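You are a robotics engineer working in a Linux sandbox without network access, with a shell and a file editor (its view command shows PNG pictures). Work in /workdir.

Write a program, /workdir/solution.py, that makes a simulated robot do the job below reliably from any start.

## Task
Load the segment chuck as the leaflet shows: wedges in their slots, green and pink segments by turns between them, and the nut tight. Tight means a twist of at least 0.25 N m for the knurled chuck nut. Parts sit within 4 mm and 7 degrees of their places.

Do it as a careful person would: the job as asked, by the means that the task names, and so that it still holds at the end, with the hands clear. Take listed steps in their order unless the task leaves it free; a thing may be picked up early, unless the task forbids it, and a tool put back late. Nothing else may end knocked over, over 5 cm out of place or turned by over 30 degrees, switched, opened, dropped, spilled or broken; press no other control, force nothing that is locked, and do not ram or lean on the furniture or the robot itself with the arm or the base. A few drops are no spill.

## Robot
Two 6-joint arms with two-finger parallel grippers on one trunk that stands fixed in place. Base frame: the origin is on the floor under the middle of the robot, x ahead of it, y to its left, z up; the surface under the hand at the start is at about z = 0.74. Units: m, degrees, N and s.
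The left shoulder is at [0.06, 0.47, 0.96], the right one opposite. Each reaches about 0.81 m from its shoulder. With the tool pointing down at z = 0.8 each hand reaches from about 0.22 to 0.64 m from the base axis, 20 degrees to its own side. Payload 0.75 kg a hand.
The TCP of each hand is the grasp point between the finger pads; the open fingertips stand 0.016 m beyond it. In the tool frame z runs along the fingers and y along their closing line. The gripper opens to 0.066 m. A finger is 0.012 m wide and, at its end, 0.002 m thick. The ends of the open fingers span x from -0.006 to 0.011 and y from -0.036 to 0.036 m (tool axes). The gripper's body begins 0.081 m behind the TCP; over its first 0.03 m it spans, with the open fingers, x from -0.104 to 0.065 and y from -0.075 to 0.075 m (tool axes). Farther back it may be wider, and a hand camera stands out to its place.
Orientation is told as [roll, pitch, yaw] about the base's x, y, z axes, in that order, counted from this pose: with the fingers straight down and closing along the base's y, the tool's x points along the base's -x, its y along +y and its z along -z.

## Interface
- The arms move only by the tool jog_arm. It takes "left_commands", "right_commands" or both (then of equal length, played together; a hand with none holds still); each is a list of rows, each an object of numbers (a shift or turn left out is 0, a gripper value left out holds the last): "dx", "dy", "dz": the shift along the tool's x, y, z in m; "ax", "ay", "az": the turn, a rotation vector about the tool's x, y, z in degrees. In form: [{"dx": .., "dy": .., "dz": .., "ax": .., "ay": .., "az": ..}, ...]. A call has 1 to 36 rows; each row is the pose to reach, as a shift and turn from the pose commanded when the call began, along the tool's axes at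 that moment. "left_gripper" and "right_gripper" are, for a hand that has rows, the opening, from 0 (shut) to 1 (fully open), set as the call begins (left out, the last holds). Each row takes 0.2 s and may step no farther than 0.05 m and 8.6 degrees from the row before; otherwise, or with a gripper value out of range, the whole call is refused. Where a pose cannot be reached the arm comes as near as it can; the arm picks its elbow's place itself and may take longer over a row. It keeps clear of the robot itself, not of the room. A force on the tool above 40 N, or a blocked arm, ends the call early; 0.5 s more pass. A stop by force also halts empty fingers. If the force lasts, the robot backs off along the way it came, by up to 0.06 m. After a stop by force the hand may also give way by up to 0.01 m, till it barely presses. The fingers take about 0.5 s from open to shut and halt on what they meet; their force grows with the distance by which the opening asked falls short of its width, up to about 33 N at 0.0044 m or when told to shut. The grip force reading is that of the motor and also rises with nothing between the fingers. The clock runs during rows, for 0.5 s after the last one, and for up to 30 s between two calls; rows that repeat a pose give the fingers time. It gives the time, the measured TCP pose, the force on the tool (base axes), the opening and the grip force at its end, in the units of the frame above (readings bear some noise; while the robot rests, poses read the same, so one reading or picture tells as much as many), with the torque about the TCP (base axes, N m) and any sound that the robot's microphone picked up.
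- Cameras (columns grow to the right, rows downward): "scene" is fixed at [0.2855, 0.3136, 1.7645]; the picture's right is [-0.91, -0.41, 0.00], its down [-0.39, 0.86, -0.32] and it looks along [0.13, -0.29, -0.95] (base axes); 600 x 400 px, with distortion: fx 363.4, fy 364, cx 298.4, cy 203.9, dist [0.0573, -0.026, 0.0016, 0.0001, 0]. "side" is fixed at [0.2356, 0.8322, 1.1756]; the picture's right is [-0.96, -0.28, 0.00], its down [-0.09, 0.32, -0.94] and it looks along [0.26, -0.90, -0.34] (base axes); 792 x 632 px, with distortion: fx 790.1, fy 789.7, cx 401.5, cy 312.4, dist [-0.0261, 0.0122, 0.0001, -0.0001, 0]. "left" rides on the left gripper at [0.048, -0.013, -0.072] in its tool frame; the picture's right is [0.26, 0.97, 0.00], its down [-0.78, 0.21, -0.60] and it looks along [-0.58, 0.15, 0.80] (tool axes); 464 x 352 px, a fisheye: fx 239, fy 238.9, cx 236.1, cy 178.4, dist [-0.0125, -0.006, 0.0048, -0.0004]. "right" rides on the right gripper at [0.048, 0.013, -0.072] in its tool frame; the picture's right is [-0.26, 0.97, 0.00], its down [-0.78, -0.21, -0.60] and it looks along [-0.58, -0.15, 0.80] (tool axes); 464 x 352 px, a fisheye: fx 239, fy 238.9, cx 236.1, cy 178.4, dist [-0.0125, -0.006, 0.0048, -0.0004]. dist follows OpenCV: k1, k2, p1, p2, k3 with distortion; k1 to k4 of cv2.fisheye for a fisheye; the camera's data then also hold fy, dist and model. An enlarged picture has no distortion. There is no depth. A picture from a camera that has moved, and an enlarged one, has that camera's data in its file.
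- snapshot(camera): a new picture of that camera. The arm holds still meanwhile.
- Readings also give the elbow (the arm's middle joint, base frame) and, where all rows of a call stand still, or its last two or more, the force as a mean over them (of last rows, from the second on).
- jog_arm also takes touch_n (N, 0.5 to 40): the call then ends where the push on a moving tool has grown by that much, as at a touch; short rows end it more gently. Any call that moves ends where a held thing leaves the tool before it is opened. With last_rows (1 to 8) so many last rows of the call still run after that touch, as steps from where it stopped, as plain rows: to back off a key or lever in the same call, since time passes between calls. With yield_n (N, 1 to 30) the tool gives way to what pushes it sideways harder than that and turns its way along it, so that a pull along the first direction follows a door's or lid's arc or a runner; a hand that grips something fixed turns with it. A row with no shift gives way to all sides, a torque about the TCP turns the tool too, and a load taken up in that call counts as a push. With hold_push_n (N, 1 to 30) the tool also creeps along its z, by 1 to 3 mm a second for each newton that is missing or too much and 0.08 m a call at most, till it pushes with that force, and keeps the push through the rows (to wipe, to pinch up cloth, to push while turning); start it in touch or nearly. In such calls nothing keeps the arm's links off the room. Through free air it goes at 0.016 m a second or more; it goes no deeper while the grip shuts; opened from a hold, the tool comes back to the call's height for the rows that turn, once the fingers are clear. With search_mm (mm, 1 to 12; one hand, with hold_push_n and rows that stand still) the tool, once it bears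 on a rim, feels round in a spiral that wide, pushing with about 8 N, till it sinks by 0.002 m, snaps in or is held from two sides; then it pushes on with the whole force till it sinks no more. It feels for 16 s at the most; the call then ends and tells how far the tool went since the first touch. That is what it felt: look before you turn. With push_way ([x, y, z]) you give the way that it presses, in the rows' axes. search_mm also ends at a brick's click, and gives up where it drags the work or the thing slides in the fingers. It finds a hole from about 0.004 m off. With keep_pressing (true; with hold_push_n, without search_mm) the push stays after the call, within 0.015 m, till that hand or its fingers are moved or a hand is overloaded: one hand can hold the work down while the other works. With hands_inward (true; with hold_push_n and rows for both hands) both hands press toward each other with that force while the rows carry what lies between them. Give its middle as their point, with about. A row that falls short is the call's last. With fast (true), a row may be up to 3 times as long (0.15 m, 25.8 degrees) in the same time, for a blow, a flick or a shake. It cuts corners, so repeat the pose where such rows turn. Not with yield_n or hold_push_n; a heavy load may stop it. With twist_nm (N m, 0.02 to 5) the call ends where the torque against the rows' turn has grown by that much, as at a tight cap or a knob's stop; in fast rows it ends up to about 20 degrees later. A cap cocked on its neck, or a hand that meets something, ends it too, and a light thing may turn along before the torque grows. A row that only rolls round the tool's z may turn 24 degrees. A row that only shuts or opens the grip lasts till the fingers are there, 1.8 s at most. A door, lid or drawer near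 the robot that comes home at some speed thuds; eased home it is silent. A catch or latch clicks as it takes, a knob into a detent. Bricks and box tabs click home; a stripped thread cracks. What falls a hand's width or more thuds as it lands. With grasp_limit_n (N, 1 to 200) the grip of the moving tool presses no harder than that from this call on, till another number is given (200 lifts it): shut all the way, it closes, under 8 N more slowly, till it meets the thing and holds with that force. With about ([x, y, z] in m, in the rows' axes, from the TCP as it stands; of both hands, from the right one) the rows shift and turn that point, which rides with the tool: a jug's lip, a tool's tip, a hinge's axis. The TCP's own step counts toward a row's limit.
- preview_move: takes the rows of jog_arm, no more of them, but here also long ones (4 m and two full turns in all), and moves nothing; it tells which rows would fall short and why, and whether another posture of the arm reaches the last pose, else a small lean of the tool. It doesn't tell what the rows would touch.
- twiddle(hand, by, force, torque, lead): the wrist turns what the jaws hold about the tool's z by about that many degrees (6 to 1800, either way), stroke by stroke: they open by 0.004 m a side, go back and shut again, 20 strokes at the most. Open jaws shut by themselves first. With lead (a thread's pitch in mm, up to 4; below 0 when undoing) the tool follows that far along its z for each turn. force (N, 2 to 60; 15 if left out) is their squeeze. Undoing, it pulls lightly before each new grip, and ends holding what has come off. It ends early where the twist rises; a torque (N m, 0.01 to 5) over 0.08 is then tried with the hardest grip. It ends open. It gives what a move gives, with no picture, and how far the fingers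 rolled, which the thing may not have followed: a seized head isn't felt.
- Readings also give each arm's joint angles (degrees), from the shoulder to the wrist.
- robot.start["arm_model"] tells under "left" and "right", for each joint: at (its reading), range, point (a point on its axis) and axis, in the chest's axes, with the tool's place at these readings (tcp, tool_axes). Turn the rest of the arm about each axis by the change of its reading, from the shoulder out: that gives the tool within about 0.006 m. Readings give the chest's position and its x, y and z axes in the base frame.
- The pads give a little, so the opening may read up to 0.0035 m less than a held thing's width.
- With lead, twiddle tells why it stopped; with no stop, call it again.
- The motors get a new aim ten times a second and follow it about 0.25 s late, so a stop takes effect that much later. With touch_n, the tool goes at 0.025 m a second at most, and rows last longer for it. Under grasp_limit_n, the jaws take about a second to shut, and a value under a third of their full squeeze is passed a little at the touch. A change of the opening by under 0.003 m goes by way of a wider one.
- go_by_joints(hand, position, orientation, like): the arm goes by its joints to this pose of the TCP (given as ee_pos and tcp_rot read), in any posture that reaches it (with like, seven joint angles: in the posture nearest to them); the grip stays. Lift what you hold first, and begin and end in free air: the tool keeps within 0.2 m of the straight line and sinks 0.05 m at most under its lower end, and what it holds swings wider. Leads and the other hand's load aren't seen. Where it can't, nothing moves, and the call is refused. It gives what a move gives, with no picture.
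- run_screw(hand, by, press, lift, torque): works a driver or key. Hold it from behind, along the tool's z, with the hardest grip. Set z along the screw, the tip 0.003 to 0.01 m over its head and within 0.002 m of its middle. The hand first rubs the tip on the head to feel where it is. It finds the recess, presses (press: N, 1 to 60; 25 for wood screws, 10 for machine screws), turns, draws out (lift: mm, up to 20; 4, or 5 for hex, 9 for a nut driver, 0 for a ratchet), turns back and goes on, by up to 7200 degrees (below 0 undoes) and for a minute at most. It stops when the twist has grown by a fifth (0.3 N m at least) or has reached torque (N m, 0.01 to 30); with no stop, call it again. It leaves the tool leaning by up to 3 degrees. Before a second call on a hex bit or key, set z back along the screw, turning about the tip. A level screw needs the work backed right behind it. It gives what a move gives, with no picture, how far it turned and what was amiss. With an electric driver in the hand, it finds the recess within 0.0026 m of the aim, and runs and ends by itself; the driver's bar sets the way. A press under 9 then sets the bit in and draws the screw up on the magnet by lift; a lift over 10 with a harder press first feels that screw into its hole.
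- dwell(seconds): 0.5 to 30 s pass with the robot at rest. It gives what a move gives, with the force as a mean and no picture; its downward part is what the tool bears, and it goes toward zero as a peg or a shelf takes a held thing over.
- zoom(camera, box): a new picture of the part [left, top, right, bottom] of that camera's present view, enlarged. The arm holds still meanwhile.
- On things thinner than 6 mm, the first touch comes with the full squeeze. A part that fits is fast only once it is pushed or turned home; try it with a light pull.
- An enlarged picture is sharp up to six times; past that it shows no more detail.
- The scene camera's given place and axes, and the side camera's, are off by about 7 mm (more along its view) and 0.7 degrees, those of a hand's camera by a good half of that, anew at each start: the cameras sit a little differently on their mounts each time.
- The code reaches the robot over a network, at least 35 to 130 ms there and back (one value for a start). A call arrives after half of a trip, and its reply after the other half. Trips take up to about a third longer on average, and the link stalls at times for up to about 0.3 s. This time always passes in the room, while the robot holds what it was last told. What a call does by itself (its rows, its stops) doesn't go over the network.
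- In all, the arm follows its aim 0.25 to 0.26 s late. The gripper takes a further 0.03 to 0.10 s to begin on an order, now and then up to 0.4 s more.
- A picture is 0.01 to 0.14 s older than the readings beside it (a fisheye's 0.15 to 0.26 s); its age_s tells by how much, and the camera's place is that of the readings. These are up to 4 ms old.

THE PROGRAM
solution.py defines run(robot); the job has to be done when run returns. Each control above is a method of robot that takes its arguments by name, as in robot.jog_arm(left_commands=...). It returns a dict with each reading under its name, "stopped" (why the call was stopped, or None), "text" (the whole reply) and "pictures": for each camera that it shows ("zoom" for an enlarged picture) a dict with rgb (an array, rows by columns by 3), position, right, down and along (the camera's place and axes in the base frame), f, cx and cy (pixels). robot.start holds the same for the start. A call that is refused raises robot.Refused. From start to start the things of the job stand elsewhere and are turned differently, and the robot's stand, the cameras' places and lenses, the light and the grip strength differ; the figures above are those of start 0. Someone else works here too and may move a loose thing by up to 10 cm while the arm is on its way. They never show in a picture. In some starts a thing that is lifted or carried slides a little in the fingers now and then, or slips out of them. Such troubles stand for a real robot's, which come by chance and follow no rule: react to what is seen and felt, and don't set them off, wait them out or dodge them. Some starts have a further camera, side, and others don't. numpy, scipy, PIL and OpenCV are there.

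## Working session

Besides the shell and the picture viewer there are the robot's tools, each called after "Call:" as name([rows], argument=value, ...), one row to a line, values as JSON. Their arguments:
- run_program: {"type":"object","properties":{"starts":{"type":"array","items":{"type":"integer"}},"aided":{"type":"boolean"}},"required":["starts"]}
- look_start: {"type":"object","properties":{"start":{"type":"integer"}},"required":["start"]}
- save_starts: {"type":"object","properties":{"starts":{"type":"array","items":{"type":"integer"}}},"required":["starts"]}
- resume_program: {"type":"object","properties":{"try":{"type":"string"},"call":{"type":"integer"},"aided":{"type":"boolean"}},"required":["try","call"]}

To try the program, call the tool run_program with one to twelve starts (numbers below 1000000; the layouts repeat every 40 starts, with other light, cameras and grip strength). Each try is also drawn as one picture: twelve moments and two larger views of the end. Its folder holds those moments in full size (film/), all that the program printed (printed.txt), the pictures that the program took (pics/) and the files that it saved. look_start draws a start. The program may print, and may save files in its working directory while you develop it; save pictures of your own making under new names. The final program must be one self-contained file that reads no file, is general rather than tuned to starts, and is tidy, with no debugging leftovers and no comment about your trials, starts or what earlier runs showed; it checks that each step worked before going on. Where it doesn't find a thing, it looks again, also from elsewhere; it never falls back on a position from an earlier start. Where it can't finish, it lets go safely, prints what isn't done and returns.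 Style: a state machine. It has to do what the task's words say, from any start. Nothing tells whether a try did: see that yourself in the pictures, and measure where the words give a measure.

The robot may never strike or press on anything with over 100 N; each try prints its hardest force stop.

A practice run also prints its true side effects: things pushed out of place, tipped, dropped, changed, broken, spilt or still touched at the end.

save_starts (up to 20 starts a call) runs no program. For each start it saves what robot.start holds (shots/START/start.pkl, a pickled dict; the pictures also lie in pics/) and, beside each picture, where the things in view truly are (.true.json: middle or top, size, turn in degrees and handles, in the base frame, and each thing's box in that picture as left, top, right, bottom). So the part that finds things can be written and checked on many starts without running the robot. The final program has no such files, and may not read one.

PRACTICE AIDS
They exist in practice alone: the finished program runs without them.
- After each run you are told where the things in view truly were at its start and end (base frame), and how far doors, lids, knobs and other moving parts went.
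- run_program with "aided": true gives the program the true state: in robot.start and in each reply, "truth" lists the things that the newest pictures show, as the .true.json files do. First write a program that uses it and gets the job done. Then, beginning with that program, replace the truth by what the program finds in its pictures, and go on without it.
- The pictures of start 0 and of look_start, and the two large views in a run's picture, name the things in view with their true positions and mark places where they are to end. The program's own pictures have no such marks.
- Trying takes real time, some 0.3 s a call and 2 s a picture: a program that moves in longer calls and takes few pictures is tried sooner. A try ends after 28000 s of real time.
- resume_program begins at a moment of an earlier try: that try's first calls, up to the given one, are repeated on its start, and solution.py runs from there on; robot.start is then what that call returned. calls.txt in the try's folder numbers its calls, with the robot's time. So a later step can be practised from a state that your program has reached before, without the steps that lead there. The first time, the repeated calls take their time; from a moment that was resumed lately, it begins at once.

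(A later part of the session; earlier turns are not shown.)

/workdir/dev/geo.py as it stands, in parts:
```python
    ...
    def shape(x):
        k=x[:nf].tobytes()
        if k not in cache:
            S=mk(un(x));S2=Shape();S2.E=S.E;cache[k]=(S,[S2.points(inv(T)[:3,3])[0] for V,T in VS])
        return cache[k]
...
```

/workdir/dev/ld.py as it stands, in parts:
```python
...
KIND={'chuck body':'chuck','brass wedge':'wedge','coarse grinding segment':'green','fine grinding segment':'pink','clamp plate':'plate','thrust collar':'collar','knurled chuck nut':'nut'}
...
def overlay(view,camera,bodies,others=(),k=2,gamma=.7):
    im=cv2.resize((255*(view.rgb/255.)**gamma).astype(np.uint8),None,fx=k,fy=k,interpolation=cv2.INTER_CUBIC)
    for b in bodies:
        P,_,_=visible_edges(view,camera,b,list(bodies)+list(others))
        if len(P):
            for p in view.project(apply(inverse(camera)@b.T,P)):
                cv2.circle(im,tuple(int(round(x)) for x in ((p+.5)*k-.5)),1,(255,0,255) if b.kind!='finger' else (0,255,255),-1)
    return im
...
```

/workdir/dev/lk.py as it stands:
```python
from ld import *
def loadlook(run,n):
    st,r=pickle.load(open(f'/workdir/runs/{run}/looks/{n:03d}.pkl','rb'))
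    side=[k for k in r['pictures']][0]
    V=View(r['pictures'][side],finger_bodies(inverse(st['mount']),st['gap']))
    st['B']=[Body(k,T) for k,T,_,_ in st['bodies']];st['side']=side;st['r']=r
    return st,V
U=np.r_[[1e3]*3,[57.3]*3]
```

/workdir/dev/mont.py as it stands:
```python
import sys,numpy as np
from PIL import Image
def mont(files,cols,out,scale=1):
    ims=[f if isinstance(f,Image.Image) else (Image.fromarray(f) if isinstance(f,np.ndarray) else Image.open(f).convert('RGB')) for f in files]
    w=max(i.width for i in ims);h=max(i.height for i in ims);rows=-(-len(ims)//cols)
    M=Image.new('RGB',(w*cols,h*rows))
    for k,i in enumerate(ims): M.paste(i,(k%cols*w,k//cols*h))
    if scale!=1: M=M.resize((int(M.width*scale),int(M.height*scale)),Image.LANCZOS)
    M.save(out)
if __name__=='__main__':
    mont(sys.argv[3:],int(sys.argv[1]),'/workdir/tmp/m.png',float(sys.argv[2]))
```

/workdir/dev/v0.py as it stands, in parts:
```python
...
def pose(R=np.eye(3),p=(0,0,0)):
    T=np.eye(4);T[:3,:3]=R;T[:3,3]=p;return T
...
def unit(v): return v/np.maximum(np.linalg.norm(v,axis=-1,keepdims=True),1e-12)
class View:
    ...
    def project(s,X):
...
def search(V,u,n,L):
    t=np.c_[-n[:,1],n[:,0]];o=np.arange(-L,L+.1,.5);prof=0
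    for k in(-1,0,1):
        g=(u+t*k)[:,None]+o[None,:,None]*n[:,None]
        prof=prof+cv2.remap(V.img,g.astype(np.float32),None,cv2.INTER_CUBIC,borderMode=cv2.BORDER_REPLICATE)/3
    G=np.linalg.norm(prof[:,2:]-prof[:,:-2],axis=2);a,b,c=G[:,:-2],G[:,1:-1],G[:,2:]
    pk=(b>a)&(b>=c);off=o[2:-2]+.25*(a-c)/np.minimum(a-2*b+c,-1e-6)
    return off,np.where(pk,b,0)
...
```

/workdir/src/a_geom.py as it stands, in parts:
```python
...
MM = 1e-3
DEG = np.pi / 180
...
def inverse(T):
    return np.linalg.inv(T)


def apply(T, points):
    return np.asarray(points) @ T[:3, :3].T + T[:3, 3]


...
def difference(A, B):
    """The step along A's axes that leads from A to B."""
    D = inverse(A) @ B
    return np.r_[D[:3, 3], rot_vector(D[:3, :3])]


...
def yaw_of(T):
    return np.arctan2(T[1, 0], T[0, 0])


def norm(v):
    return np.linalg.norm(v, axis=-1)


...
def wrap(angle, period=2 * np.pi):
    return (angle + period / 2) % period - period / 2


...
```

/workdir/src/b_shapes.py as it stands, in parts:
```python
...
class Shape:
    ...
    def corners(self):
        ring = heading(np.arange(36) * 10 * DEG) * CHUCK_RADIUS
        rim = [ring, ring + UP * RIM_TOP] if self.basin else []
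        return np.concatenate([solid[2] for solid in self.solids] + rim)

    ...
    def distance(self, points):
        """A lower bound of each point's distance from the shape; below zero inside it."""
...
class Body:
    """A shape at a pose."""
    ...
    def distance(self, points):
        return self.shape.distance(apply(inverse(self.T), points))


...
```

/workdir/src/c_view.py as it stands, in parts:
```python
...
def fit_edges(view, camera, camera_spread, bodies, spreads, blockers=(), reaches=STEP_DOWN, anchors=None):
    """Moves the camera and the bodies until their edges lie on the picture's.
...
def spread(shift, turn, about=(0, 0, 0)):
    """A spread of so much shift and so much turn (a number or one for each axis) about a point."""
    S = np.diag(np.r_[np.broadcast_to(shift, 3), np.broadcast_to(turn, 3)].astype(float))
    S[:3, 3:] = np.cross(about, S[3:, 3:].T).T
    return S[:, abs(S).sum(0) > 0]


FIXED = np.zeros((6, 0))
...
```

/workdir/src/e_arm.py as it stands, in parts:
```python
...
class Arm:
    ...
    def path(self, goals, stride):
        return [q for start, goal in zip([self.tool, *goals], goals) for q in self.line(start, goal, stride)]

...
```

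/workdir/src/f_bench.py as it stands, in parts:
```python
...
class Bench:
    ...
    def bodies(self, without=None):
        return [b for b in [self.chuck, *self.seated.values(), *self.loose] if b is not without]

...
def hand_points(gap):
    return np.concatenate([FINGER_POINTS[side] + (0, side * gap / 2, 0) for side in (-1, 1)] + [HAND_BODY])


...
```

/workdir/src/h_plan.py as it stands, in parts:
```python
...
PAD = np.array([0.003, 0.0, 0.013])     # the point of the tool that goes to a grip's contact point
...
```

```bash
cd /workdir; sed -n 198,225p runs/010_start41/out.txt | cut -c1-250; echo ...; sed -n 340,365p runs/010_start41/out.txt | cut -c1-250
```

```text
== take t=284.2 c179 ('right', 'wedge', array([ 0.59, -0.29]), ('slot', 3), 'lean', 24, 'w', np.float64(0.022), 'cost', np.float64(4.6))
    mv c181 48r to [ 586.3 -287.3  134.7] err [-2.8  3.8  1. ] dq [ -33.7  -14.5   18.8  -35.5   -8.  -264.7] eq [ 0.26 -0.41  0.42  0.8  -0.19  0.05] F [-3.4, 0.0, 0.0] g 39.7
  look 49 c182 r  cam [-0.4  0.4 -2.3 -0.6 -0.2  0.2] we0.97/58 0.1s
    mv c183 7r to [ 590.9 -290.    57.8] err [0.7 1.5 0.9] dq [-0.3  8.2  2.4 -5.6 -9.7  5.4] eq [-0.11 -0.05 -0.15  0.97 -0.24 -1.08] F [0.3, 0.1, 2.2] g 39.7
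  look 50 c184 r  cam [-0.   0.3 -0.4  0.1 -0.  -0. ] we0.95/58 0.0s
    mv c185 6r to [ 590.1 -291.4   32.2] err [-0.2  0.1 -0.1] dq [ 0.1  3.  -0.  -2.2 -2.1  2.9] eq [ 0.11  0.05 -0.03 -0.41  0.15  0.24] F [-1.3, -1.5, 1.0] g 39.7
    mv c187 6r to [ 588.3 -291.4   47.1] err [-1.8 -0.1 -6.8] dq [-0.  -2.5 -0.   1.4  2.3 -1.8] eq [ 0.03  0.7   0.04  0.06 -0.19  0.18] F [3.2, 2.0, -5.0] g 21.7 foot 14.9
== seat t=302.5 c187 
    mv c188 21r to [393.6  26.1  99.7] err [ 1.7 -4.1  3.3] dq [ 35.6   0.9 -12.6  11.    6.5 -24.4] eq [-0.04 -0.69  0.7  -1.25  0.24  0.9 ] F [-3.3, -5.4, -2.1] g 21.7 foot 67.6
  look 51 c189 r load 0.92 [-0.5  0.8  0.9  0.6  1.   1.1] cam [ 0.6 -1.4  1.  -0.1  0.3  0.1] ch0.84/226 we0.87/76 pi0.97/55 pi0.91/74 0.2s
    mv c190 6r to [393.7  32.   80. ] err [1.9 2.1 1.8] dq [ 0.5  1.8  1.  -1.4 -3.5  2.9] eq [-0.03  0.26 -0.79 -0.05  0.29 -0.49] F [0.7, 0.3, -0.4] g 21.7 foot 48.8
  look 52 c191 r load 0.94 [-0.1 -0.   0.   0.   0.3  0. ] cam [-0.3  0.2 -0.4  0.1  0.2 -0. ] ch0.81/219 we0.85/58 pi0.97/44 pi0.94/62 0.2s
    mv c192 3r to [390.9  28.9  74.3] err [-0.8 -0.9 -3.8] dq [-0.  -0.3  1.1  0.  -0.8  0.7] eq [-0.04  0.31  0.07  0.31 -0.01 -0.31] F [3.0, 5.7, -4.8] g 21.7 foot 43.1
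  look 53 c193 r load 0.92 [-0.1  0.   0.   0.1  0.4  0. ] cam [-0.8 -0.4 -0.4  0.2 -0.1  0.1] ch0.83/221 we0.85/52 pi0.96/38 pi0.93/57 0.2s
    mv c194 7r to [394.3  32.2  65.7] err [-0.5 -0.1  1.1] dq [-0.1  1.5 -0.5 -1.  -1.4  0.8] eq [ 0.04 -0.2   0.19 -0.03 -0.04  0.07] F [-2.9, -4.9, -1.1] g 21.7 foot 34.6
  look 54 c195 r load 0.93 [-0.  -0.   0.  -0.   0.   0.1] cam [ 0.5  0.6  0.8  0.  -0.   0.1] ch0.86/192 we0.80/30 pi0.97/31 pi0.91/49 0.2s
    mv c196 2r to [394.3  31.9  65.3] err [-0.6 -0.4  0.7] dq [-0.   0.3 -0.5  0.1  0.2 -0.2] eq [ 0.02 -0.17  0.17  0.05  0.04  0.  ] F [-2.6, -4.4, -1.8] g 21.7 foot 34.2
    mv c197 1r to [395.4  33.1  65.4] err [0.5 0.8 0.8] dq [-0.   0.2 -0.2 -0.1 -0.   0. ] eq [-0.01  0.03 -0.18  0.01 -0.02 -0.11] F [-1.5, -4.0, -0.8] g 21.7 foot 34.4
    mv c198 2r to [395.4  33.2  65.1] err [0.5 0.9 0.6] dq [ 0.  -0.   0.2 -0.   0.   0.1] eq [ 0.01  0.03 -0.1  -0.11 -0.19  0.02] F [0.8, 2.0, 0.1] g 21.7 foot 34.1
    mv c199 4r to [395.3  33.4  64.7] err [ 0.4  1.2 10.9] dq [-0.   1.1  0.2 -0.3 -1.   0.5] eq [ 0.08 -1.07 -0.08 -0.01  0.73 -0.28] F [-6.9, -8.2, 12.0] g 21.7 foot 33.7
    mv c200 5r to [394.8  30.8  72.3] err [-0.5 -2.6 -5.7] dq [ 0.  -1.3 -0.3  0.5  1.5 -0.7] eq [-0.02  0.38  0.32 -0.32 -0.05  0.54] F [-0.5, 0.3, -4.8] g 21.7 foot 41.2
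  look 55 c201 r load 0.92 [ 0.1 -0.1 -0.1 -0.1 -0.5  0. ] cam [-0.1 -0.2  0.1 -0.   0.   0. ] ch0.84/188 we0.83/37 pi0.98/37 pi0.94/54 0.2s
    mv c202 4r to [393.4  30.   77.2] err [ 1.6  0.1 -0.9] dq [ 0.  -1.   0.5  1.   0.5 -0.8] eq [-0.05  0.29 -0.33 -0.35  0.08  0.37] F [3.2, 5.8, -5.1] g 21.7 foot 46.1
  look 56 c203 r load 0.91 [ 0.2 -0.   0.  -0.  -0.3  0. ] cam [ 0.1  0.1 -0.  -0.  -0.   0. ] ch0.82/209 we0.87/52 pi0.98/40 pi0.92/59 0.2s
    mv c204 8r to [395.   32.3  68. ] err [ 0.1 -0.1  3.3] dq [-0.2  1.9 -1.1  0.5 -0.6 -0.6] eq [-0.09 -0.42  0.15  0.4   0.06 -0.27] F [-2.7, -5.3, -2.6] g 21.7 foot 36.8
  look 57 c205 r load 0.92 [ 0.   0.  -0.   0.  -0.1 -0. ] cam [ 0.5  0.  -0.3  0.1 -0.   0.2] ch0.85/196 we0.83/34 pi0.95/34 pi0.92/53 0.1s
    mv c206 3r to [395.4  32.6  66. ] err [0.4 0.2 1.3] dq [ 0.1  0.5 -0.4 -0.   0.2 -0.2] eq [-0.06 -0.06 -0.18  0.26  0.2  -0.14] F [-3.3, -4.5, -2.0] g 21.7 foot 34.8
    mv c207 2r to [394.4  33.   64.9] err [-0.6  0.6  0.2] dq [ 0.1  0.1  0.2 -0.3 -0.2  0.2] eq [ 0.03 -0.11  0.23  0.13 -0.36 -0.18] F [1.4, 1.0, -2.6] g 21.7 foot 33.7
...
== take t=482.3 c320 ('right', 'wedge', array([ 0.42, -0.24]), ('slot', 3), 'lean', 24, 'w', np.float64(0.022), 'cost', np.float64(4.5))
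    mv c321 11r to [ 421.9 -242.4  131.8] err [-0.1  0.3 -1.3] dq [  1.8  -7.   -4.1 -10.9   8.7  13.1] eq [-0.11  0.19  0.12  0.52 -0.15 -0.51] F [-2.2, -0.4, -0.6] g 40.4
  look 90 c322 r  cam [-0.  -0.1 -1.4  0.2  0.1  0.4] ch0.52/53 co0.93/130 nu0.95/129 we0.97/58 0.1s
    mv c323 7r to [ 423.  -241.6   57.8] err [0.5 0.  0.9] dq [  0.2   9.2   2.4   4.6 -10.   -7.3] eq [-0.06 -0.12  0.01  0.11 -0.01 -0.43] F [0.8, -0.1, 2.4] g 40.4
  look 91 c324 r  cam [-0.4 -0.1 -0.4  0.2  0.4  0.1] co0.91/130 nu0.93/129 we0.90/103 0.1s
    mv c325 6r to [ 421.4 -241.8   32.7] err [-0.4  0.3  0.4] dq [-0.   3.6 -0.1  1.6 -2.3 -2.3] eq [ 0.08  0.01 -0.16 -0.31  0.31  0.55] F [-2.2, -1.7, 1.7] g 40.4
    mv c327 6r to [ 421.6 -242.9   52.3] err [-0.4 -1.1 -2.2] dq [ 0.  -3.1 -0.1 -1.8  2.6  2.5] eq [ 0.02  0.23  0.02 -0.39 -0.14  0.31] F [0.2, -0.2, -5.4] g 22.2 foot 19.5
== seat t=492.6 c327 
    mv c330 55r to [391.4  28.7 110. ] err [ 0.4 -1.6 -1.6] dq [  37.3   12.   -36.9  -43.4    0.8 -231.5] eq [-0.08  0.07  0.13 -0.08  0.12  0.07] F [-2.4, -4.8, -2.3] g 22.3 foot 77.2
  look 92 c331 r load 0.92 [-1.4  1.1  0.9  1.2  1.6  0.8] cam [-0.3 -0.3  0.4 -0.   0.2  0.1] ch0.83/248 we0.87/79 we0.83/34 pi0.98/68 pi0.93/93 0.2s
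    mv c332 7r to [392.3  31.6  80.7] err [-0.5  1.3  1.9] dq [ 0.9  2.6  2.1 -5.5 -5.4  5.9] eq [ 0.04 -0.06 -0.29  0.36  0.24 -0.68] F [0.4, 0.6, -1.0] g 22.3 foot 48.9
  look 93 c333 r load 0.91 [-0.  -0.   0.1  0.   0.1  0.1] cam [ 0.1 -0.   0.2  0.   0.1  0.1] ch0.81/234 we0.85/59 pi0.96/44 pi0.93/63 0.2s
    mv c334 8r to [394.8  32.2  63. ] err [-1.2 -0.6 -2.2] dq [-0.2  2.1 -0.8 -0.5 -1.3  0.9] eq [ 0.12  0.07  0.33 -0.32 -0.25  0.37] F [-3.4, -5.8, -1.4] g 22.2 foot 31.3
  look 94 c335 r load 0.92 [-0.1 -0.  -0.1  0.   0.3 -0. ] cam [-0.1 -0.   0.1  0.1 -0.   0. ] ch0.88/184 we0.77/27 pi0.96/27 pi0.93/46 0.2s
    mv c336 2r to [395.1  32.4  63.2] err [-0.8 -0.3 -2. ] dq [-0.1 -0.2 -0.1  0.1  0.  -0.2] eq [ 0.06  0.21 -0.08  0.02  0.17  0.05] F [-0.1, 2.0, -4.5] g 22.2 foot 31.5
    mv c337 2r to [395.2  32.3  63. ] err [-0.7 -0.4 -2.2] dq [-0.1 -0.2  0.1 -0.  -0.2 -0. ] eq [ 0.07  0.2   0.02 -0.18  0.03  0.14] F [2.3, 4.4, -4.1] g 22.2 foot 31.3
    mv c338 2r to [395.4  32.1  63.2] err [-0.5 -0.6 -2. ] dq [-0.1 -0.2 -0.   0.2 -0.  -0.1] eq [ 0.04  0.17  0.05 -0.16  0.03  0.1 ] F [-0.2, 0.4, -4.5] g 22.2 foot 31.5
    mv c339 4r to [394.7  32.5  56.4] err [-1.1 -0.2  1.9] dq [-0.   0.9  0.1 -0.3 -1.2  0.5] eq [ 0.17 -0.3   0.2  -0.34  0.21  0.56] F [-2.1, -0.9, -0.9] g 22.2 foot 24.7
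    mv c340 5r to [394.5  32.7  48.3] err [-0.2  0.2  3.3] dq [ 0.   1.2  0.1 -0.5 -1.2  0.6] eq [ 0.02 -0.44  0.23  0.   -0.01 -0.2 ] F [-0.7, -0.3, 1.1] g 22.2 foot 16.6
  home True [-0.9  0.8  0.3 -0.1 -0.2 -0. ]
    mv c342 7r to [396.4  33.1  86.3] err [2.  1.3 3.4] dq [ 0.  -3.5 -0.6  1.4  4.  -1.8] eq [ 0.01 -0.06 -0.44 -0.48  0.16  0.67] F [0.1, 0.2, -1.3] g 31.4
  look 95 c343 r  cam [ 0.   0.5 -0.3  0.1  0.1  0. ] ch0.82/285 we0.86/62 we0.81/39 we0.73/27 we0.87/58 pi0.97/55 pi0.94/70 0.2s
  seated ('slot', 3) [-0.5 -0.6 -0.2  0.  -0.  -0.5]
  truth in chuck we(r63 a-0 z16 t0) we(r64 a-121 z16 t0) we(r64 a179 z16 t0) we(r63 a60 z16 t0) we(r64 a-60 z16 t0) we(r64 a121 z16 t0)
== plan t=520.4 c343 
== take t=520.4 c343 ('left', 'green', array([0.53, 0.22]), ('pocket', 4), 'lean', 8, 'w', np.float64(0.026), 'cost', np.float64(2.4))
```

```bash
cd /workdir; cat > tmp/b1.py <<'E'
import sys;sys.path.insert(0,'dev')
from lk import *
for run,ns in (('010_start41',[54,57,94]),):
    for n in ns:
        st,V=loadlook(run,n)
        tool=st['cam']@inverse(st['mount'])
        ch=st['B'][0]
        print(run,n,'stud top in tool',apply(inverse(tool),apply(ch.T,[0,0,.094]))/MM,'tool z',tool[:3,2],'x',tool[:3,0],'load',(tool@st['load'][1])[:3,3]-ch.T[:3,3], 'mount',st['mount'][:3,3]/MM)
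        L=Body('wedge',tool@st['load'][1])
        c=apply(inverse(ch.T)@L.T,L.shape.corners[:4]);print(' corners r,z',norm(c[:,:2])/MM,c[:,2]/MM)
        P=apply(tool,hand_points(st['gap']))
        for b in st['B']:
            d=b.distance(P)
            if d.min()<.012: print('  ',b.kind,d.min()/MM,hand_points(st['gap'])[d.argmin()]/MM)
E
python3 tmp/b1.py; python3 dev/mont.py 2 1 runs/010_start41/looks/054.jpg runs/010_start41/looks/094.jpg
```

```text
010_start41 54 stud top in tool [-40.5    1.36 -51.11] tool z [ 0.36  0.25 -0.9 ] x [0.71 0.55 0.44] load [0.05 0.04 0.03] mount [ 45.14  10.86 -69.14]
 corners r,z [39.23 90.68 90.75 39.32] [34.54 34.59 34.61 34.55]
   chuck 10.113287651474325 [-30.    14.85 -52.67]
010_start41 57 stud top in tool [-42.7    1.   -48.76] tool z [ 0.34  0.25 -0.91] x [0.72 0.55 0.43] load [0.05 0.04 0.04] mount [ 45.14  10.86 -69.14]
 corners r,z [39.75 91.19 91.22 39.78] [36.76 36.79 36.93 36.83]
   chuck 10.946475806851364 [-30.    14.85 -52.67]
010_start41 94 stud top in tool [-40.03   1.21 -53.47] tool z [ 0.35  0.25 -0.9 ] x [0.71 0.55 0.43] load [0.05 0.04 0.03] mount [ 45.14  10.86 -69.14]
 corners r,z [38.44 89.88 89.94 38.51] [31.34 31.32 31.27 31.32]
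   chuck 10.782945931278508 [-30.    15.1  -52.67]
```

View /workdir/tmp/m.png

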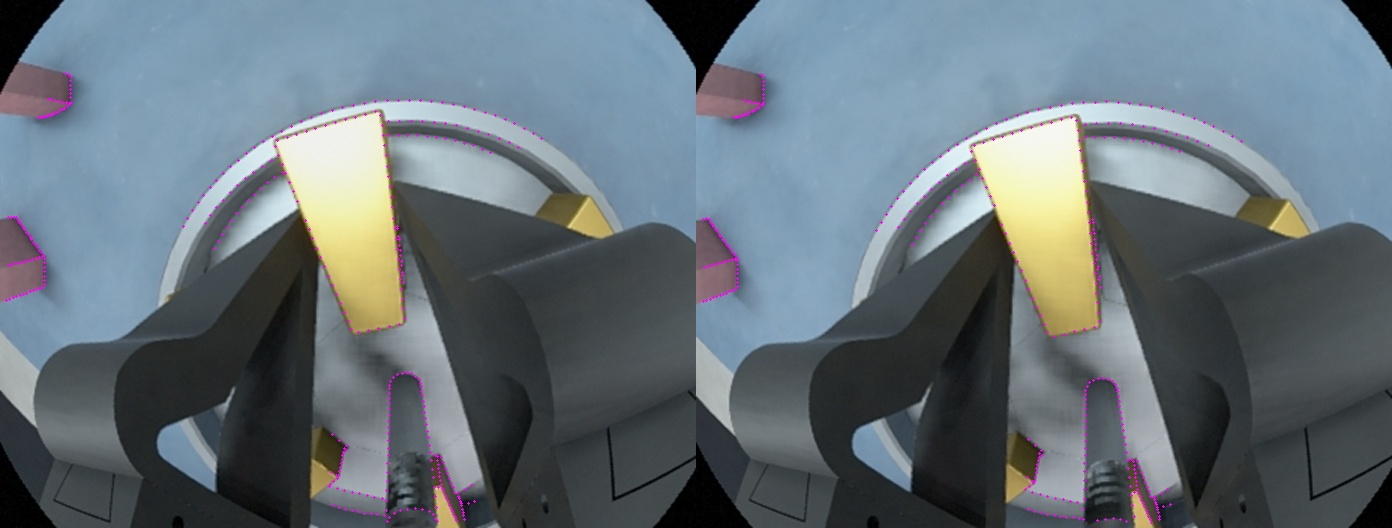

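```bash
cd /workdir; cat > tmp/b2.py <<'E'
import re,numpy as np,sys
np.set_printoptions(precision=1,suppress=True)
OFF=[(0,0),(0,0),(.5,.8),(.5,-.8),(-.8,0)]
def arr(s): return np.array([float(x) for x in re.findall(r'-?\d+\.?\d*',s)])
for run in ['010_start40','010_start41','010_start53','010_start63']:
    kind=None;prev=None
    for l in open(f'runs/{run}/out.txt'):
        if l.startswith('  chuck'): c=arr(l)[:2]*1000
        if l.startswith('== take'):
            kind=re.search(r"'(wedge|green|pink|plate|collar|nut|chuck)'",l).group(1);head=re.search(r"\('(left|right)",l).group(1)+' '+str(re.findall(r"\('(?:slot|pocket)', \d\)",l))+re.search(r"'lean', \d+",l).group(0);att=0;res=[]
        if l.startswith('== '):
            if l.split()[1] in('plan','set_down','recover') and kind=='wedge' and res: print(run[4:],head,' | '.join(res));res=[]
            state=l.split()[1]
        m=re.match(r'    mv c(\d+) \d+r to \[(.*?)\] err \[(.*?)\].*F \[(.*?)\].*foot (\S+)',l)
        if m and kind=='wedge' and state=='seat':
            p,e,F,f=arr(m[2]),arr(m[3]),arr(m[4]),float(m[5])
            if abs(f-e[2]-22.8)<.35:
                u=p[:2]-c;u/=np.linalg.norm(u);v=np.array([-u[1],u[0]])
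                res.append(f'r{prev[:2]@u+OFF[min(att,4)][0]:+.1f}>{e[:2]@u+OFF[min(att,4)][0]:+.1f} t{e[:2]@v+OFF[min(att,4)][1]:+.1f} {pf:.0f}>{f:.1f}');att+=1
            prev=e;pf=f
E
python3 tmp/b2.py | cut -c1-230 | head -70
```

```text
start40 right ["('slot', 5)"]'lean', 8 r-0.2>-0.5 t-0.2 32>26.1
start40 right ["('slot', 0)"]'lean', 8 r+0.1>-1.2 t+3.1 34>28.9 | r+0.1>-1.2 t+0.8 34>24.2
start40 right ["('slot', 4)"]'lean', 8 r+0.0>-0.1 t+0.9 33>23.5
start40 right ["('slot', 2)"]'lean', 24 r-1.1>-0.5 t+0.7 31>23.3
start40 right ["('slot', 1)"]'lean', 32 r-0.2>-0.9 t+2.8 33>27.8 | r-0.1>-0.1 t+0.4 33>27.6 | r+0.5>+0.1 t+1.9 33>23.2
start40 right ["('slot', 3)"]'lean', 32 r-0.8>-0.4 t-0.7 29>26.8
start40 left ["('slot', 3)"]'lean', 24 r+0.3>-0.5 t-0.0 33>29.1 | r+0.1>+0.1 t+1.0 33>26.5 | r+0.3>-0.5 t+0.9 33>28.0 | r+0.7>-0.0 t+1.6 34>23.1
start41 right ["('slot', 1)"]'lean', 0 r-0.2>-0.4 t+0.3 32>25.4
start41 right ["('slot', 5)"]'lean', 0 r-1.2>-1.1 t-3.1 35>29.3 | r-2.6>-1.2 t-0.0 32>28.1 | r-0.0>-0.2 t+1.2 34>24.1
start41 right ["('slot', 0)"]'lean', 8 r-0.3>-1.6 t-0.8 33>26.7 | r-0.4>-0.6 t-0.8 34>24.7
start41 right ["('slot', 2)"]'lean', 8 r+0.4>+0.6 t+0.8 34>24.3
start41 right ["('slot', 4)"]'lean', 16 r-1.4>-1.6 t+0.0 30>24.2
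start41 right ["('slot', 3)"]'lean', 24 r+1.0>+1.1 t+0.7 34>33.7 | r+0.2>+0.8 t+0.9 34>33.7 | r+0.7>+0.9 t+1.5 34>33.9 | r+0.9>+1.2 t-0.7 34>33.6 | r-1.6>+0.3 t+0.6 32>32.3
start41 right ["('slot', 3)"]'lean', 24 r-1.1>-0.8 t+0.3 32>31.1 | r+0.3>+0.6 t+0.4 34>33.6 | r+0.6>+1.4 t+1.7 34>34.1 | r+1.2>+1.5 t-1.3 34>34.1 | r-0.2>+3.6 t+0.9 34>34.0
start41 right ["('slot', 3)"]'lean', 24 r-0.8>-1.0 t+0.5 32>24.7
start53 right ["('slot', 1)"]'lean', 0 r+0.8>+0.1 t-0.1 33>27.8 | r+0.4>+0.1 t-0.2 33>27.5 | r+0.2>+0.4 t+1.2 34>27.9 | r+0.4>+0.0 t+0.3 35>27.1 | r-0.6>-1.0 t+0.2 34>28.0
start63 right ["('slot', 5)"]'lean', 0 r-0.8>-1.5 t-0.3 34>24.4
start63 right ["('slot', 0)"]'lean', 0 r-0.5>-0.5 t+0.0 33>26.7 | r-0.4>-0.3 t+0.1 34>24.7
start63 right ["('slot', 1)"]'lean', 8 r-0.7>-1.9 t+0.5 34>24.5
start63 right ["('slot', 4)"]'lean', 16 r+0.3>+0.2 t-0.5 34>27.2 | r-0.7>-0.4 t-0.4 34>24.5
start63 right ["('slot', 2)"]'lean', 24 r+0.4>+1.2 t+0.6 34>33.3 | r+0.3>+1.0 t+0.1 34>33.3 | r+0.4>+3.2 t+1.9 34>32.9 | r+0.5>+3.0 t+1.0 35>32.7 | r-0.6>+1.0 t+1.8 35>30.9
start63 right ["('slot', 3)"]'lean', 16 r+0.2>+0.6 t-0.1 34>32.5 | r+0.7>+2.1 t-1.5 34>32.9 | r+0.4>+3.3 t-0.7 34>32.6 | r+0.7>+2.4 t-1.9 32>32.1 | r-0.3>+2.4 t-2.6 36>30.6
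start63 right ["('slot', 3)"]'lean', 16 r+0.6>+0.7 t+0.7 34>30.8 | r+0.3>+0.7 t-0.5 34>28.0 | r+0.3>+2.5 t+0.2 32>28.7
start63 right ["('slot', 2)"]'lean', 16 r+0.3>+1.5 t+1.7 34>31.0 | r+3.4>+2.2 t+0.2 45>28.2
start63 right ["('slot', 2)"]'lean', 16 r+0.8>+3.6 t+2.2 34>32.8 | r+0.7>+0.4 t-0.0 34>33.0 | r+0.4>+2.0 t+2.0 34>32.3 | r+1.5>+2.2 t+0.1 33>32.0 | r+0.8>-1.7 t-1.0 38>29.0
start63 right ["('slot', 3)"]'lean', 16 r+0.2>+0.6 t-0.7 33>30.2 | r-0.8>+1.3 t-1.2 31>30.7 | r+0.3>+1.4 t-1.0 32>29.9 | r+0.6>+1.0 t-1.4 34>31.7 | r-0.9>+1.3 t-0.6 33>31.7
start63 right ["('slot', 2)"]'lean', 16 r-0.5>+0.8 t+1.6 32>28.0 | r+0.2>+0.6 t+0.5 34>33.3 | r+1.2>+5.1 t+2.7 36>32.9 | r+1.6>+1.6 t+1.0 34>31.8 | r-1.7>-1.4 t+0.7 31>31.4
start63 right ["('slot', 3)"]'lean', 16 r-0.1>-0.2 t-0.9 32>29.3 | r+0.4>+2.6 t-1.0 34>31.1 | r-0.6>+0.0 t+0.1 33>29.7 | r+0.5>+2.3 t-1.4 34>30.7 | r-0.1>-0.2 t-0.4 34>29.3
start63 right ["('slot', 2)"]'lean', 16 r-0.1>+1.3 t+1.5 35>29.2
start63 right ["('slot', 3)"]'lean', 16 r+0.0>+0.1 t+0.4 34>29.8 | r+0.8>-0.9 t-0.5 35>29.5 | r+0.5>+0.8 t-0.2 33>30.8 | r+0.5>+0.6 t-1.3 35>27.6 | r-1.3>+0.2 t-1.9 34>29.5
start63 right ["('slot', 2)"]'lean', 16 r-0.0>+1.6 t+1.7 34>31.3 | r+0.3>+2.5 t+1.8 33>29.3
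start63 right ["('slot', 3)"]'lean', 16 r-1.0>-0.1 t-0.9 32>31.8 | r-0.1>+0.7 t-1.8 33>30.7 | r+1.0>+3.5 t-0.6 33>31.2 | r-1.2>+2.4 t-1.3 31>30.2 | r-1.1>+0.6 t-0.5 33>28.9
start63 right ["('slot', 2)"]'lean', 16 r+0.4>-0.4 t+1.4 34>32.5 | r+2.1>+2.3 t+1.9 35>32.7 | r+0.9>+2.2 t+2.0 35>31.8 | r+0.4>+1.5 t+1.3 35>31.5 | r-3.1>+0.0 t+2.4 29>29.0
start63 right ["('slot', 2)"]'lean', 16 r+0.1>+1.6 t+0.5 33>33.3 | r-1.3>-0.7 t+0.2 33>31.7 | r+1.1>+1.3 t+1.7 34>33.7 | r+0.9>+0.9 t+0.6 33>33.3 | r-1.5>-0.7 t+0.3 34>25.1
start63 right ["('slot', 3)"]'lean', 24 r-0.1>+0.7 t-1.1 33>32.2 | r+0.1>+1.1 t-1.1 34>30.0 | r+0.9>+1.7 t-1.2 34>30.4 | r+0.8>+2.6 t-1.4 34>32.0 | r+0.0>+1.6 t-0.1 34>31.4
start63 right ["('slot', 3)"]'lean', 16 r+0.7>+0.4 t-0.2 34>32.2 | r+0.4>-0.1 t+0.3 34>31.6 | r+0.1>-0.5 t-0.2 35>31.8 | r+0.2>+4.4 t-3.7 34>32.9 | r-0.7>-0.7 t+0.2 34>31.2
start63 right ["('slot', 3)"]'lean', 16 r+0.8>+0.1 t-0.7 35>31.8 | r+0.5>+4.0 t-1.5 34>32.8 | r+0.4>+0.9 t-0.2 33>32.8 | r+0.3>+0.6 t-1.8 34>30.3 | r-1.9>-2.1 t-1.3 29>29.3
start63 right ["('slot', 3)"]'lean', 16 r-0.1>+0.7 t-0.6 33>31.4 | r+0.5>-0.1 t-0.1 35>30.9 | r+0.2>+0.9 t+1.0 33>31.2 | r-0.2>+1.0 t-0.5 33>30.7 | r-0.0>+0.8 t-2.0 34>30.1
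start63 right ["('slot', 3)"]'lean', 16 r-0.4>+0.6 t-0.3 32>32.3 | r-0.6>+0.7 t-2.5 35>30.7 | r+0.7>+0.8 t+0.0 33>32.6 | r+0.2>+2.7 t-1.2 32>31.3 | r-0.4>+1.5 t-1.3 31>31.3
start63 right ["('slot', 3)"]'lean', 16 r-0.2>+0.4 t-1.3 34>32.2 | r+1.4>+3.6 t-1.5 33>32.9 | r+1.2>+2.7 t-1.2 34>32.7 | r+0.1>+0.2 t-1.0 33>32.5 | r-0.9>+0.7 t-0.8 34>30.4
start63 right ["('slot', 3)"]'lean', 16 r-0.3>-1.1 t+0.1 31>26.0
```

```bash
cd /workdir; cat > tmp/b3.py <<'E'
import sys;sys.path.insert(0,'dev')
from lk import *
import collections
first=True
for run in ['010_start40','010_start41','010_start53','010_start63']:
    acc=collections.defaultdict(list)
    for f in sorted(glob.glob(f'runs/{run}/looks/*.pkl')):
        st,r=pickle.load(open(f,'rb'))
        if not st['load'] or st['load'][0]!='wedge': continue
        tool=st['cam']@inverse(st['mount']);L=tool@st['load'][1];C=st['bodies'][0][1]
        rel=inverse(C)@L
        if norm(rel[:2,3])>.08 or rel[2,3]>.05: continue
        T=r['truth'];T=T['things'] if isinstance(T,dict) else T
        ch=[t for t in T if t['name']=='chuck body'];w=[t for t in T if t['name']=='brass wedge' and norm(np.array(t['centre'][:2])-L[:2,3])<.01]
        if not ch or not w: continue
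        if first: print(ch[0],w[0]);first=False
        w=w[0];ch=ch[0]
        d=np.array(w['centre'][:2])-ch['centre'][:2]
        mid=apply(L,[0,0,.015])[:2]-C[:2,3]
        u=unit(mid);v=np.array([-u[1],u[0]])
        k=round(np.arctan2(rel[1,3],rel[0,3])/DEG/60)%6
        acc[k].append([(mid-d)@u/MM,(mid-d)@v/MM,(L[2,3]+.015-w['centre'][2])/MM,wrap(yaw_of(L)-yaw_of(C)-(w['yaw']-ch['yaw'])*DEG,60*DEG)/DEG,w['tilt'],norm(d)/MM,*(C[:2,3]-ch['centre'][:2])/MM])
    for k,a in sorted(acc.items()): print(run,k,len(a),np.mean(a,0),np.std(a,0))
E
python3 tmp/b3.py
```

```text
{'name': 'chuck body', 'centre': [0.489, -0.065, 0.787], 'size': [0.2, 0.2, 0.094], 'yaw': -79.0, 'tilt': 0, 'foot_top_z': [0.74, 0.834]} {'name': 'brass wedge', 'centre': [0.444, -0.104, 0.801], 'size': [0.051, 0.027, 0.03], 'yaw': -139.0, 'tilt': 0, 'foot_top_z': [0.786, 0.817]}
010_start40 0 5 [ 0.34  0.03  0.47  0.93  2.   62.2   0.    0.  ] [0.55 0.21 0.21 0.21 0.63 1.91 0.   0.  ]
010_start40 1 7 [ 1.01 -0.02 -1.35  0.75  2.71 62.23  0.    0.  ] [0.57 0.61 0.6  0.47 1.58 1.97 0.   0.  ]
010_start40 2 2 [-0.3   0.25  2.57 -0.03  2.   63.08  0.    0.  ] [0.28 0.45 0.05 0.01 0.   0.71 0.   0.  ]
010_start40 3 15 [ 0.73  1.55  0.48  0.69  3.8  62.01  0.    0.  ] [0.7  0.77 0.94 0.37 1.51 2.4  0.   0.  ]
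010_start40 4 2 [ 0.45  0.8   0.94  0.97  2.   62.16  0.    0.  ] [0.21 0.23 0.04 0.16 0.   2.35 0.   0.  ]
010_start40 5 2 [ 0.77  0.    1.46  0.01  0.   60.96  0.    0.  ] [0.51 0.48 0.11 0.21 0.   1.41 0.   0.  ]
010_start41 0 5 [ 0.07 -0.25  1.88 -0.54  0.8  62.54  0.    0.  ] [0.53 0.24 0.34 0.42 0.4  1.97 0.   0.  ]
010_start41 1 2 [ 0.64 -0.07  1.3  -0.06  2.   62.02  0.    0.  ] [0.11 0.11 0.09 0.08 0.   1.49 0.   0.  ]
010_start41 2 2 [ 1.08 -0.06  0.5   0.19  1.   60.82  0.    0.  ] [0.   0.05 0.3  0.29 0.   1.58 0.   0.  ]
010_start41 3 31 [-0.55  0.33 -0.43  0.4   3.23 63.7   0.    0.  ] [0.44 0.48 0.46 0.39 1.01 1.86 0.   0.  ]
010_start41 4 2 [-0.41 -0.01  0.41 -0.06  2.   62.65  0.    0.  ] [0.43 0.21 0.45 0.14 0.   0.99 0.   0.  ]
010_start41 5 9 [ 0.37  0.86  1.25 -0.27  2.22 62.94  0.    0.  ] [0.58 0.5  0.58 0.51 0.92 1.65 0.   0.  ]
010_start53 1 16 [ 0.31 -0.41  0.92 -0.16  1.06 62.77  0.    0.  ] [0.4  0.4  0.47 0.29 0.24 2.39 0.   0.  ]
010_start63 0 5 [ 0.98  0.34  1.27  0.04  1.4  61.88  0.    0.  ] [0.62 0.45 0.27 0.14 0.49 2.16 0.   0.  ]
010_start63 1 6 [ 0.53  0.05  0.03 -0.04  2.67 42.42  0.    0.  ] [ 0.53  0.63  2.13  0.11  2.43 14.62  0.    0.  ]
010_start63 2 81 [-0.54  0.09 -0.13  0.34  5.1  62.39  0.   -0.07] [1.44 0.52 0.87 0.64 4.63 6.91 0.   0.26]
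010_start63 3 168 [-0.7  -0.05 -1.14  0.81  6.83 63.79  0.   -0.53] [1.26 0.63 0.89 0.73 3.56 3.66 0.   0.5 ]
010_start63 4 4 [-0.47  0.95  1.39  0.5   1.75 63.74  0.    0.  ] [0.23 0.51 0.8  0.39 0.83 1.59 0.   0.  ]
010_start63 5 2 [ 0.03  1.02  1.01  0.17  1.5  61.72  0.    0.  ] [0.04 0.07 0.07 0.15 0.5  2.24 0.   0.  ]
```

```bash
cd /workdir; cat > tmp/b4.py <<'E'
import sys;sys.path.insert(0,'dev')
from lk import *
run=sys.argv[1];lo,hi=map(int,sys.argv[2:4])
for n in range(lo,hi):
    st,r=pickle.load(open(f'runs/{run}/looks/{n:03d}.pkl','rb'))
    if not st['load']: print(n,'-');continue
    tool=st['cam']@inverse(st['mount']);L=tool@st['load'][1]
    T=r['truth'];T=T['things'] if isinstance(T,dict) else T
    b=Body(st['load'][0],L)
    w=[t for t in T if KIND[t['name']]==b.kind and norm(np.array(t['centre'])-b.middle)<.015]
    if not w: print(n,'?');continue
    w=w[0]
    print(n,b.kind,'est pitch,roll',np.array([-L[2,0],L[2,1]])/DEG,'true tilt',w['tilt'],'ext',round((w['foot_top_z'][1]-w['foot_top_z'][0])*1000),'est-true',(b.middle-w['centre'])/MM,'yaw',round(wrap(yaw_of(L)-w['yaw']*DEG)/DEG,1),'hold',_ if 0 else '',(apply(inverse(st['load'][1]),PAD)/MM).round(1),'lean',round(np.arccos(-tool[2,2])/DEG),'gap',st['gap'])
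E
python3 tmp/b4.py 010_start41 5 62 | cut -c1-200
```

```text
5 -
6 -
7 -
8 -
9 wedge est pitch,roll [0.3  0.18] true tilt 0 ext 30 est-true [ 0.19 -0.77  0.47] yaw -0.4 hold  [ 3.1  0.3 22.3] lean 0 gap 0.022
10 wedge est pitch,roll [-0.12  0.27] true tilt 2 ext 31 est-true [-0.11 -0.55  1.39] yaw -0.1 hold  [ 2.5  0.3 20.8] lean 2 gap 0.022
11 wedge est pitch,roll [-0.07 -0.16] true tilt 2 ext 32 est-true [ 0.13 -0.73  1.21] yaw 0.0 hold  [ 2.6  0.2 20.6] lean 2 gap 0.022
12 -
13 -
14 -
15 wedge est pitch,roll [0.94 0.31] true tilt 0 ext 30 est-true [-1.51 -0.56  2.01] yaw 0.3 hold  [ 3.2 -0.9 21.4] lean 1 gap 0.0222
16 wedge est pitch,roll [0.28 0.04] true tilt 2 ext 32 est-true [-1.17 -1.02  1.37] yaw 0.1 hold  [ 3.4 -0.1 20.9] lean 1 gap 0.0222
17 wedge est pitch,roll [-0.11  0.1 ] true tilt 2 ext 32 est-true [-1.23 -1.09  0.76] yaw 0.3 hold  [ 3.4  0.  20.8] lean 1 gap 0.0222
18 wedge est pitch,roll [ 0.16 -0.45] true tilt 1 ext 31 est-true [-0.01 -1.04  1.17] yaw -1.2 hold  [ 4.5 -0.3 19.3] lean 4 gap 0.0221
19 wedge est pitch,roll [-0.06 -0.46] true tilt 2 ext 33 est-true [-1.54 -0.16  1.25] yaw -0.5 hold  [ 3.5  0.  19.9] lean 6 gap 0.0221
20 wedge est pitch,roll [-0.28 -0.06] true tilt 2 ext 32 est-true [-0.93 -0.59  0.82] yaw 0.0 hold  [ 3.6 -0.  19.6] lean 6 gap 0.0221
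21 wedge est pitch,roll [-0.13 -0.03] true tilt 4 ext 34 est-true [-0.07  0.24  2.35] yaw -1.0 hold  [ 4.4 -0.1 18.7] lean 8 gap 0.0221
22 wedge est pitch,roll [-0.54 -0.11] true tilt 1 ext 30 est-true [ 0.14 -1.38  2.11] yaw -0.2 hold  [ 5.1 -0.4 18. ] lean 9 gap 0.022
23 wedge est pitch,roll [-0.16  0.33] true tilt 3 ext 32 est-true [-0.35 -0.19  0.88] yaw -0.0 hold  [ 3.5 -0.1 19. ] lean 11 gap 0.022
24 wedge est pitch,roll [ 0.02 -0.83] true tilt 3 ext 33 est-true [-0.89 -0.67  0.53] yaw 0.2 hold  [ 3.4 -0.1 19.2] lean 11 gap 0.022
25 -
26 -
27 -
28 wedge est pitch,roll [0.64 0.09] true tilt 1 ext 31 est-true [0.2  0.37 1.31] yaw 1.0 hold  [ 2.9 -0.3 22.1] lean 9 gap 0.0219
29 wedge est pitch,roll [ 0.47 -0.09] true tilt 1 ext 31 est-true [0.69 0.38 1.99] yaw -0.0 hold  [ 2.4 -0.3 22. ] lean 9 gap 0.0219
30 wedge est pitch,roll [-0.14  0.02] true tilt 0 ext 30 est-true [-0.64 -0.33  2.22] yaw -0.6 hold  [ 2.4 -0.2 21.8] lean 8 gap 0.0219
31 wedge est pitch,roll [ 0.14 -0.08] true tilt 1 ext 30 est-true [0.08 0.34 1.69] yaw -0.2 hold  [ 2.3 -0.1 21.8] lean 9 gap 0.0219
32 wedge est pitch,roll [ 0.23 -0.22] true tilt 1 ext 31 est-true [-0.62  0.17  1.3 ] yaw -1.2 hold  [ 2.4 -0.3 21.9] lean 9 gap 0.0219
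33 wedge est pitch,roll [-0.06  0.26] true tilt 1 ext 31 est-true [-0.53  0.2   2.19] yaw -0.7 hold  [ 2.4 -0.2 21.9] lean 8 gap 0.0219
34 -
35 -
36 -
37 wedge est pitch,roll [-0.18  0.39] true tilt 1 ext 31 est-true [-2.12 -1.11 -1.39] yaw -0.6 hold  [ 2.6  1.1 21.9] lean 8 gap 0.0215
38 wedge est pitch,roll [-0.18 -0.08] true tilt 1 ext 31 est-true [ 0.96 -0.51  0.2 ] yaw 0.5 hold  [ 1.7 -0.4 19.6] lean 6 gap 0.0215
39 wedge est pitch,roll [ 0.05 -0.01] true tilt 1 ext 31 est-true [ 1.   -0.41  0.79] yaw -0.1 hold  [ 1.6 -0.1 18.8] lean 5 gap 0.0215
40 -
41 -
42 -
43 -
44 -
45 wedge est pitch,roll [ 1.16 -0.59] true tilt 1 ext 31 est-true [-0.46 -1.85 -0.04] yaw -0.0 hold  [ 2.6  0.1 21.3] lean 15 gap 0.0217
46 wedge est pitch,roll [-0.1  -0.32] true tilt 2 ext 31 est-true [ 0.33 -0.8   0.86] yaw -0.2 hold  [ 3.  -0.4 21.2] lean 17 gap 0.0217
47 wedge est pitch,roll [0.02 0.13] true tilt 2 ext 32 est-true [-0.2  -0.01 -0.04] yaw 0.1 hold  [ 3.1 -0.6 21.5] lean 18 gap 0.0217
48 -
49 -
50 -
51 wedge est pitch,roll [-0.37 -0.92] true tilt 1 ext 31 est-true [-0.94 -0.95  0.58] yaw -0.3 hold  [ 2.9  0.1 21.6] lean 25 gap 0.0217
52 wedge est pitch,roll [-0.28 -0.18] true tilt 2 ext 32 est-true [-0.29 -0.49 -0.18] yaw 0.4 hold  [ 3.  -0.6 20.7] lean 25 gap 0.0217
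53 wedge est pitch,roll [ 0.44 -0.01] true tilt 1 ext 31 est-true [-0.14 -0.61  0.15] yaw 1.1 hold  [ 2.9 -0.6 20.7] lean 25 gap 0.0217
54 wedge est pitch,roll [-0.06  0.05] true tilt 2 ext 32 est-true [0.45 0.73 0.57] yaw 1.0 hold  [ 2.9 -0.6 20.7] lean 26 gap 0.0217
55 wedge est pitch,roll [ 0.04 -0.32] true tilt 2 ext 33 est-true [-0.02  0.26  0.22] yaw 0.8 hold  [ 2.9 -0.6 20.7] lean 26 gap 0.0217
56 wedge est pitch,roll [-0.09 -0.14] true tilt 2 ext 32 est-true [-0.51  0.43  0.07] yaw 0.8 hold  [ 3.  -0.5 20.7] lean 26 gap 0.0217
57 wedge est pitch,roll [-0.07  0.3 ] true tilt 2 ext 32 est-true [-1.   -0.17 -0.17] yaw 1.0 hold  [ 2.9 -0.5 20.7] lean 25 gap 0.0217
58 wedge est pitch,roll [ 0.03 -0.46] true tilt 2 ext 31 est-true [ 0.14 -0.68  0.18] yaw 0.6 hold  [ 3.  -0.5 20.7] lean 25 gap 0.0218
59 wedge est pitch,roll [-0.07  0.07] true tilt 2 ext 32 est-true [-0.32 -0.39 -0.27] yaw 0.1 hold  [ 3.  -0.6 20.8] lean 25 gap 0.0218
60 wedge est pitch,roll [-0.1   0.23] true tilt 2 ext 32 est-true [-0.9  -0.1  -0.52] yaw 0.2 hold  [ 3.  -0.6 20.9] lean 26 gap 0.0218
61 wedge est pitch,roll [ 0.15 -0.47] true tilt 3 ext 32 est-true [-0.41 -0.8  -0.31] yaw 0.6 hold  [ 3.  -0.6 21. ] lean 26 gap 0.0218
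```

```bash
cd /workdir; cat > tmp/b5.py <<'E'
import sys;sys.path.insert(0,'dev')
from lk import *
ims=[]
for run,n in (('010_start41',9),('010_start41',51),('010_start63',int(sys.argv[1])),('010_start40',int(sys.argv[2]))):
    st,V=loadlook(run,n)
    L=Body('wedge',inverse(st['mount'])@st['load'][1])
    fit=fit_edges(V,pose(),FIXED,[L],[spread(1.5*MM,3*DEG,apply(inverse(st['load'][1]),PAD))],[],(9,7,5,3.5,2.5,2.5))
    print(difference(L.T,fit.bodies[0].T)*U)
    k=4;im=overlay(V,pose(),fit.bodies,k=k,gamma=1)
    c=V.project(fit.bodies[0].middle)*k;x,y=int(c[0]),int(c[1])
    ims.append(im[max(0,y-440):y+300,x-200:x+200])
mont(ims,4,'tmp/m.png')
E
grep -A3 "== seat" runs/010_start63/out.txt | grep look | cut -c1-80 | head -8;  grep -A3 "== seat" runs/010_start40/out.txt | grep look | cut -c1-80| head -8
```

```text
  look 14 c77 r load 0.83 [-0.2  2.5  1.3  0.7  0.7  1.4] cam [-1.3  2.7  4.   0
  look 20 c100 r load 0.88 [ 0.3 -1.9  1.1  1.3 -0.6 -1.1] cam [-1.7 -0.7  0.2  
  look 29 c127 r load 0.92 [-1.8 -1.4  0.1  1.3  3.3 -2.1] cam [-1.7 -2.9  1.2 -
  look 35 c147 r load 0.79 [ 0.8  1.5  0.4 -1.5 -0.3  1.2] cam [-1.1  3.3  2.5  
  look 44 c180 r load 0.89 [-0.1 -1.8  0.1  0.5  1.4  0.1] cam [-0.8 -2.1  1.4 -
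  look 64 c246 r load 0.87 [-1.1 -1.5  0.1 -0.1  1.8 -1.3] cam [-1.6 -0.4  0.4 -
  look 86 c317 r load 0.87 [-0.6 -2.4  0.6 -0.5  1.9 -0.8] cam [-1.2 -0.5 -0.  -
  look 101 c368 r load 0.82 [-1.4 -2.2  0.8  1.6  1.7 -2. ] cam [-1.3 -0.   0.  
  look 19 c86 r load 0.91 [ 0.4  0.6  1.1 -0.2  0.6 -0.1] cam [-0.6 -1.2 -0.1 -0
  look 25 c106 r load 0.89 [ 0.3  1.4  0.4  3.6 -0.9  0.7] cam [ 1.  -0.4 -0.6  
  look 35 c143 r load 0.86 [ 0.9  1.6  0.3  2.1 -0.4  1.1] cam [-1.6  0.7 -0.1  
  look 42 c165 r load 0.81 [ 1.  -0.6  1.2  0.   1.2 -0.1] cam [-0.3  1.8  1.3  
  look 48 c190 r load 0.91 [ 0.4 -0.4  0.8 -1.1  0.3  1.3] cam [-1.4 -1.1  0.5  
  look 60 c231 r load 0.91 [-0.2 -0.2  1.1 -1.4  0.7 -0.2] cam [-0.  -2.  -0.8  
  look 70 c266 l load 0.92 [ 0.9  1.7  1.4  3.3 -1.2 -0.5] cam [-0.7 -0.8 -0.3 -
  look 89 c328 l load 0.86 [-0.3  1.6  0.8  0.5  0.2  0.5] cam [ 0.5 -0.8 -0.   
```

```bash
cd /workdir; python3 tmp/b5.py 44 70
```

```text
[0.18 0.44 1.56 1.29 1.03 0.22]
[-0.47  0.84  0.92  0.6   1.02  1.06]
[-0.06 -1.76  0.13  0.5   1.4   0.08]
[ 0.64 -0.16  1.42 -0.45 -0.64 -0.32]
```

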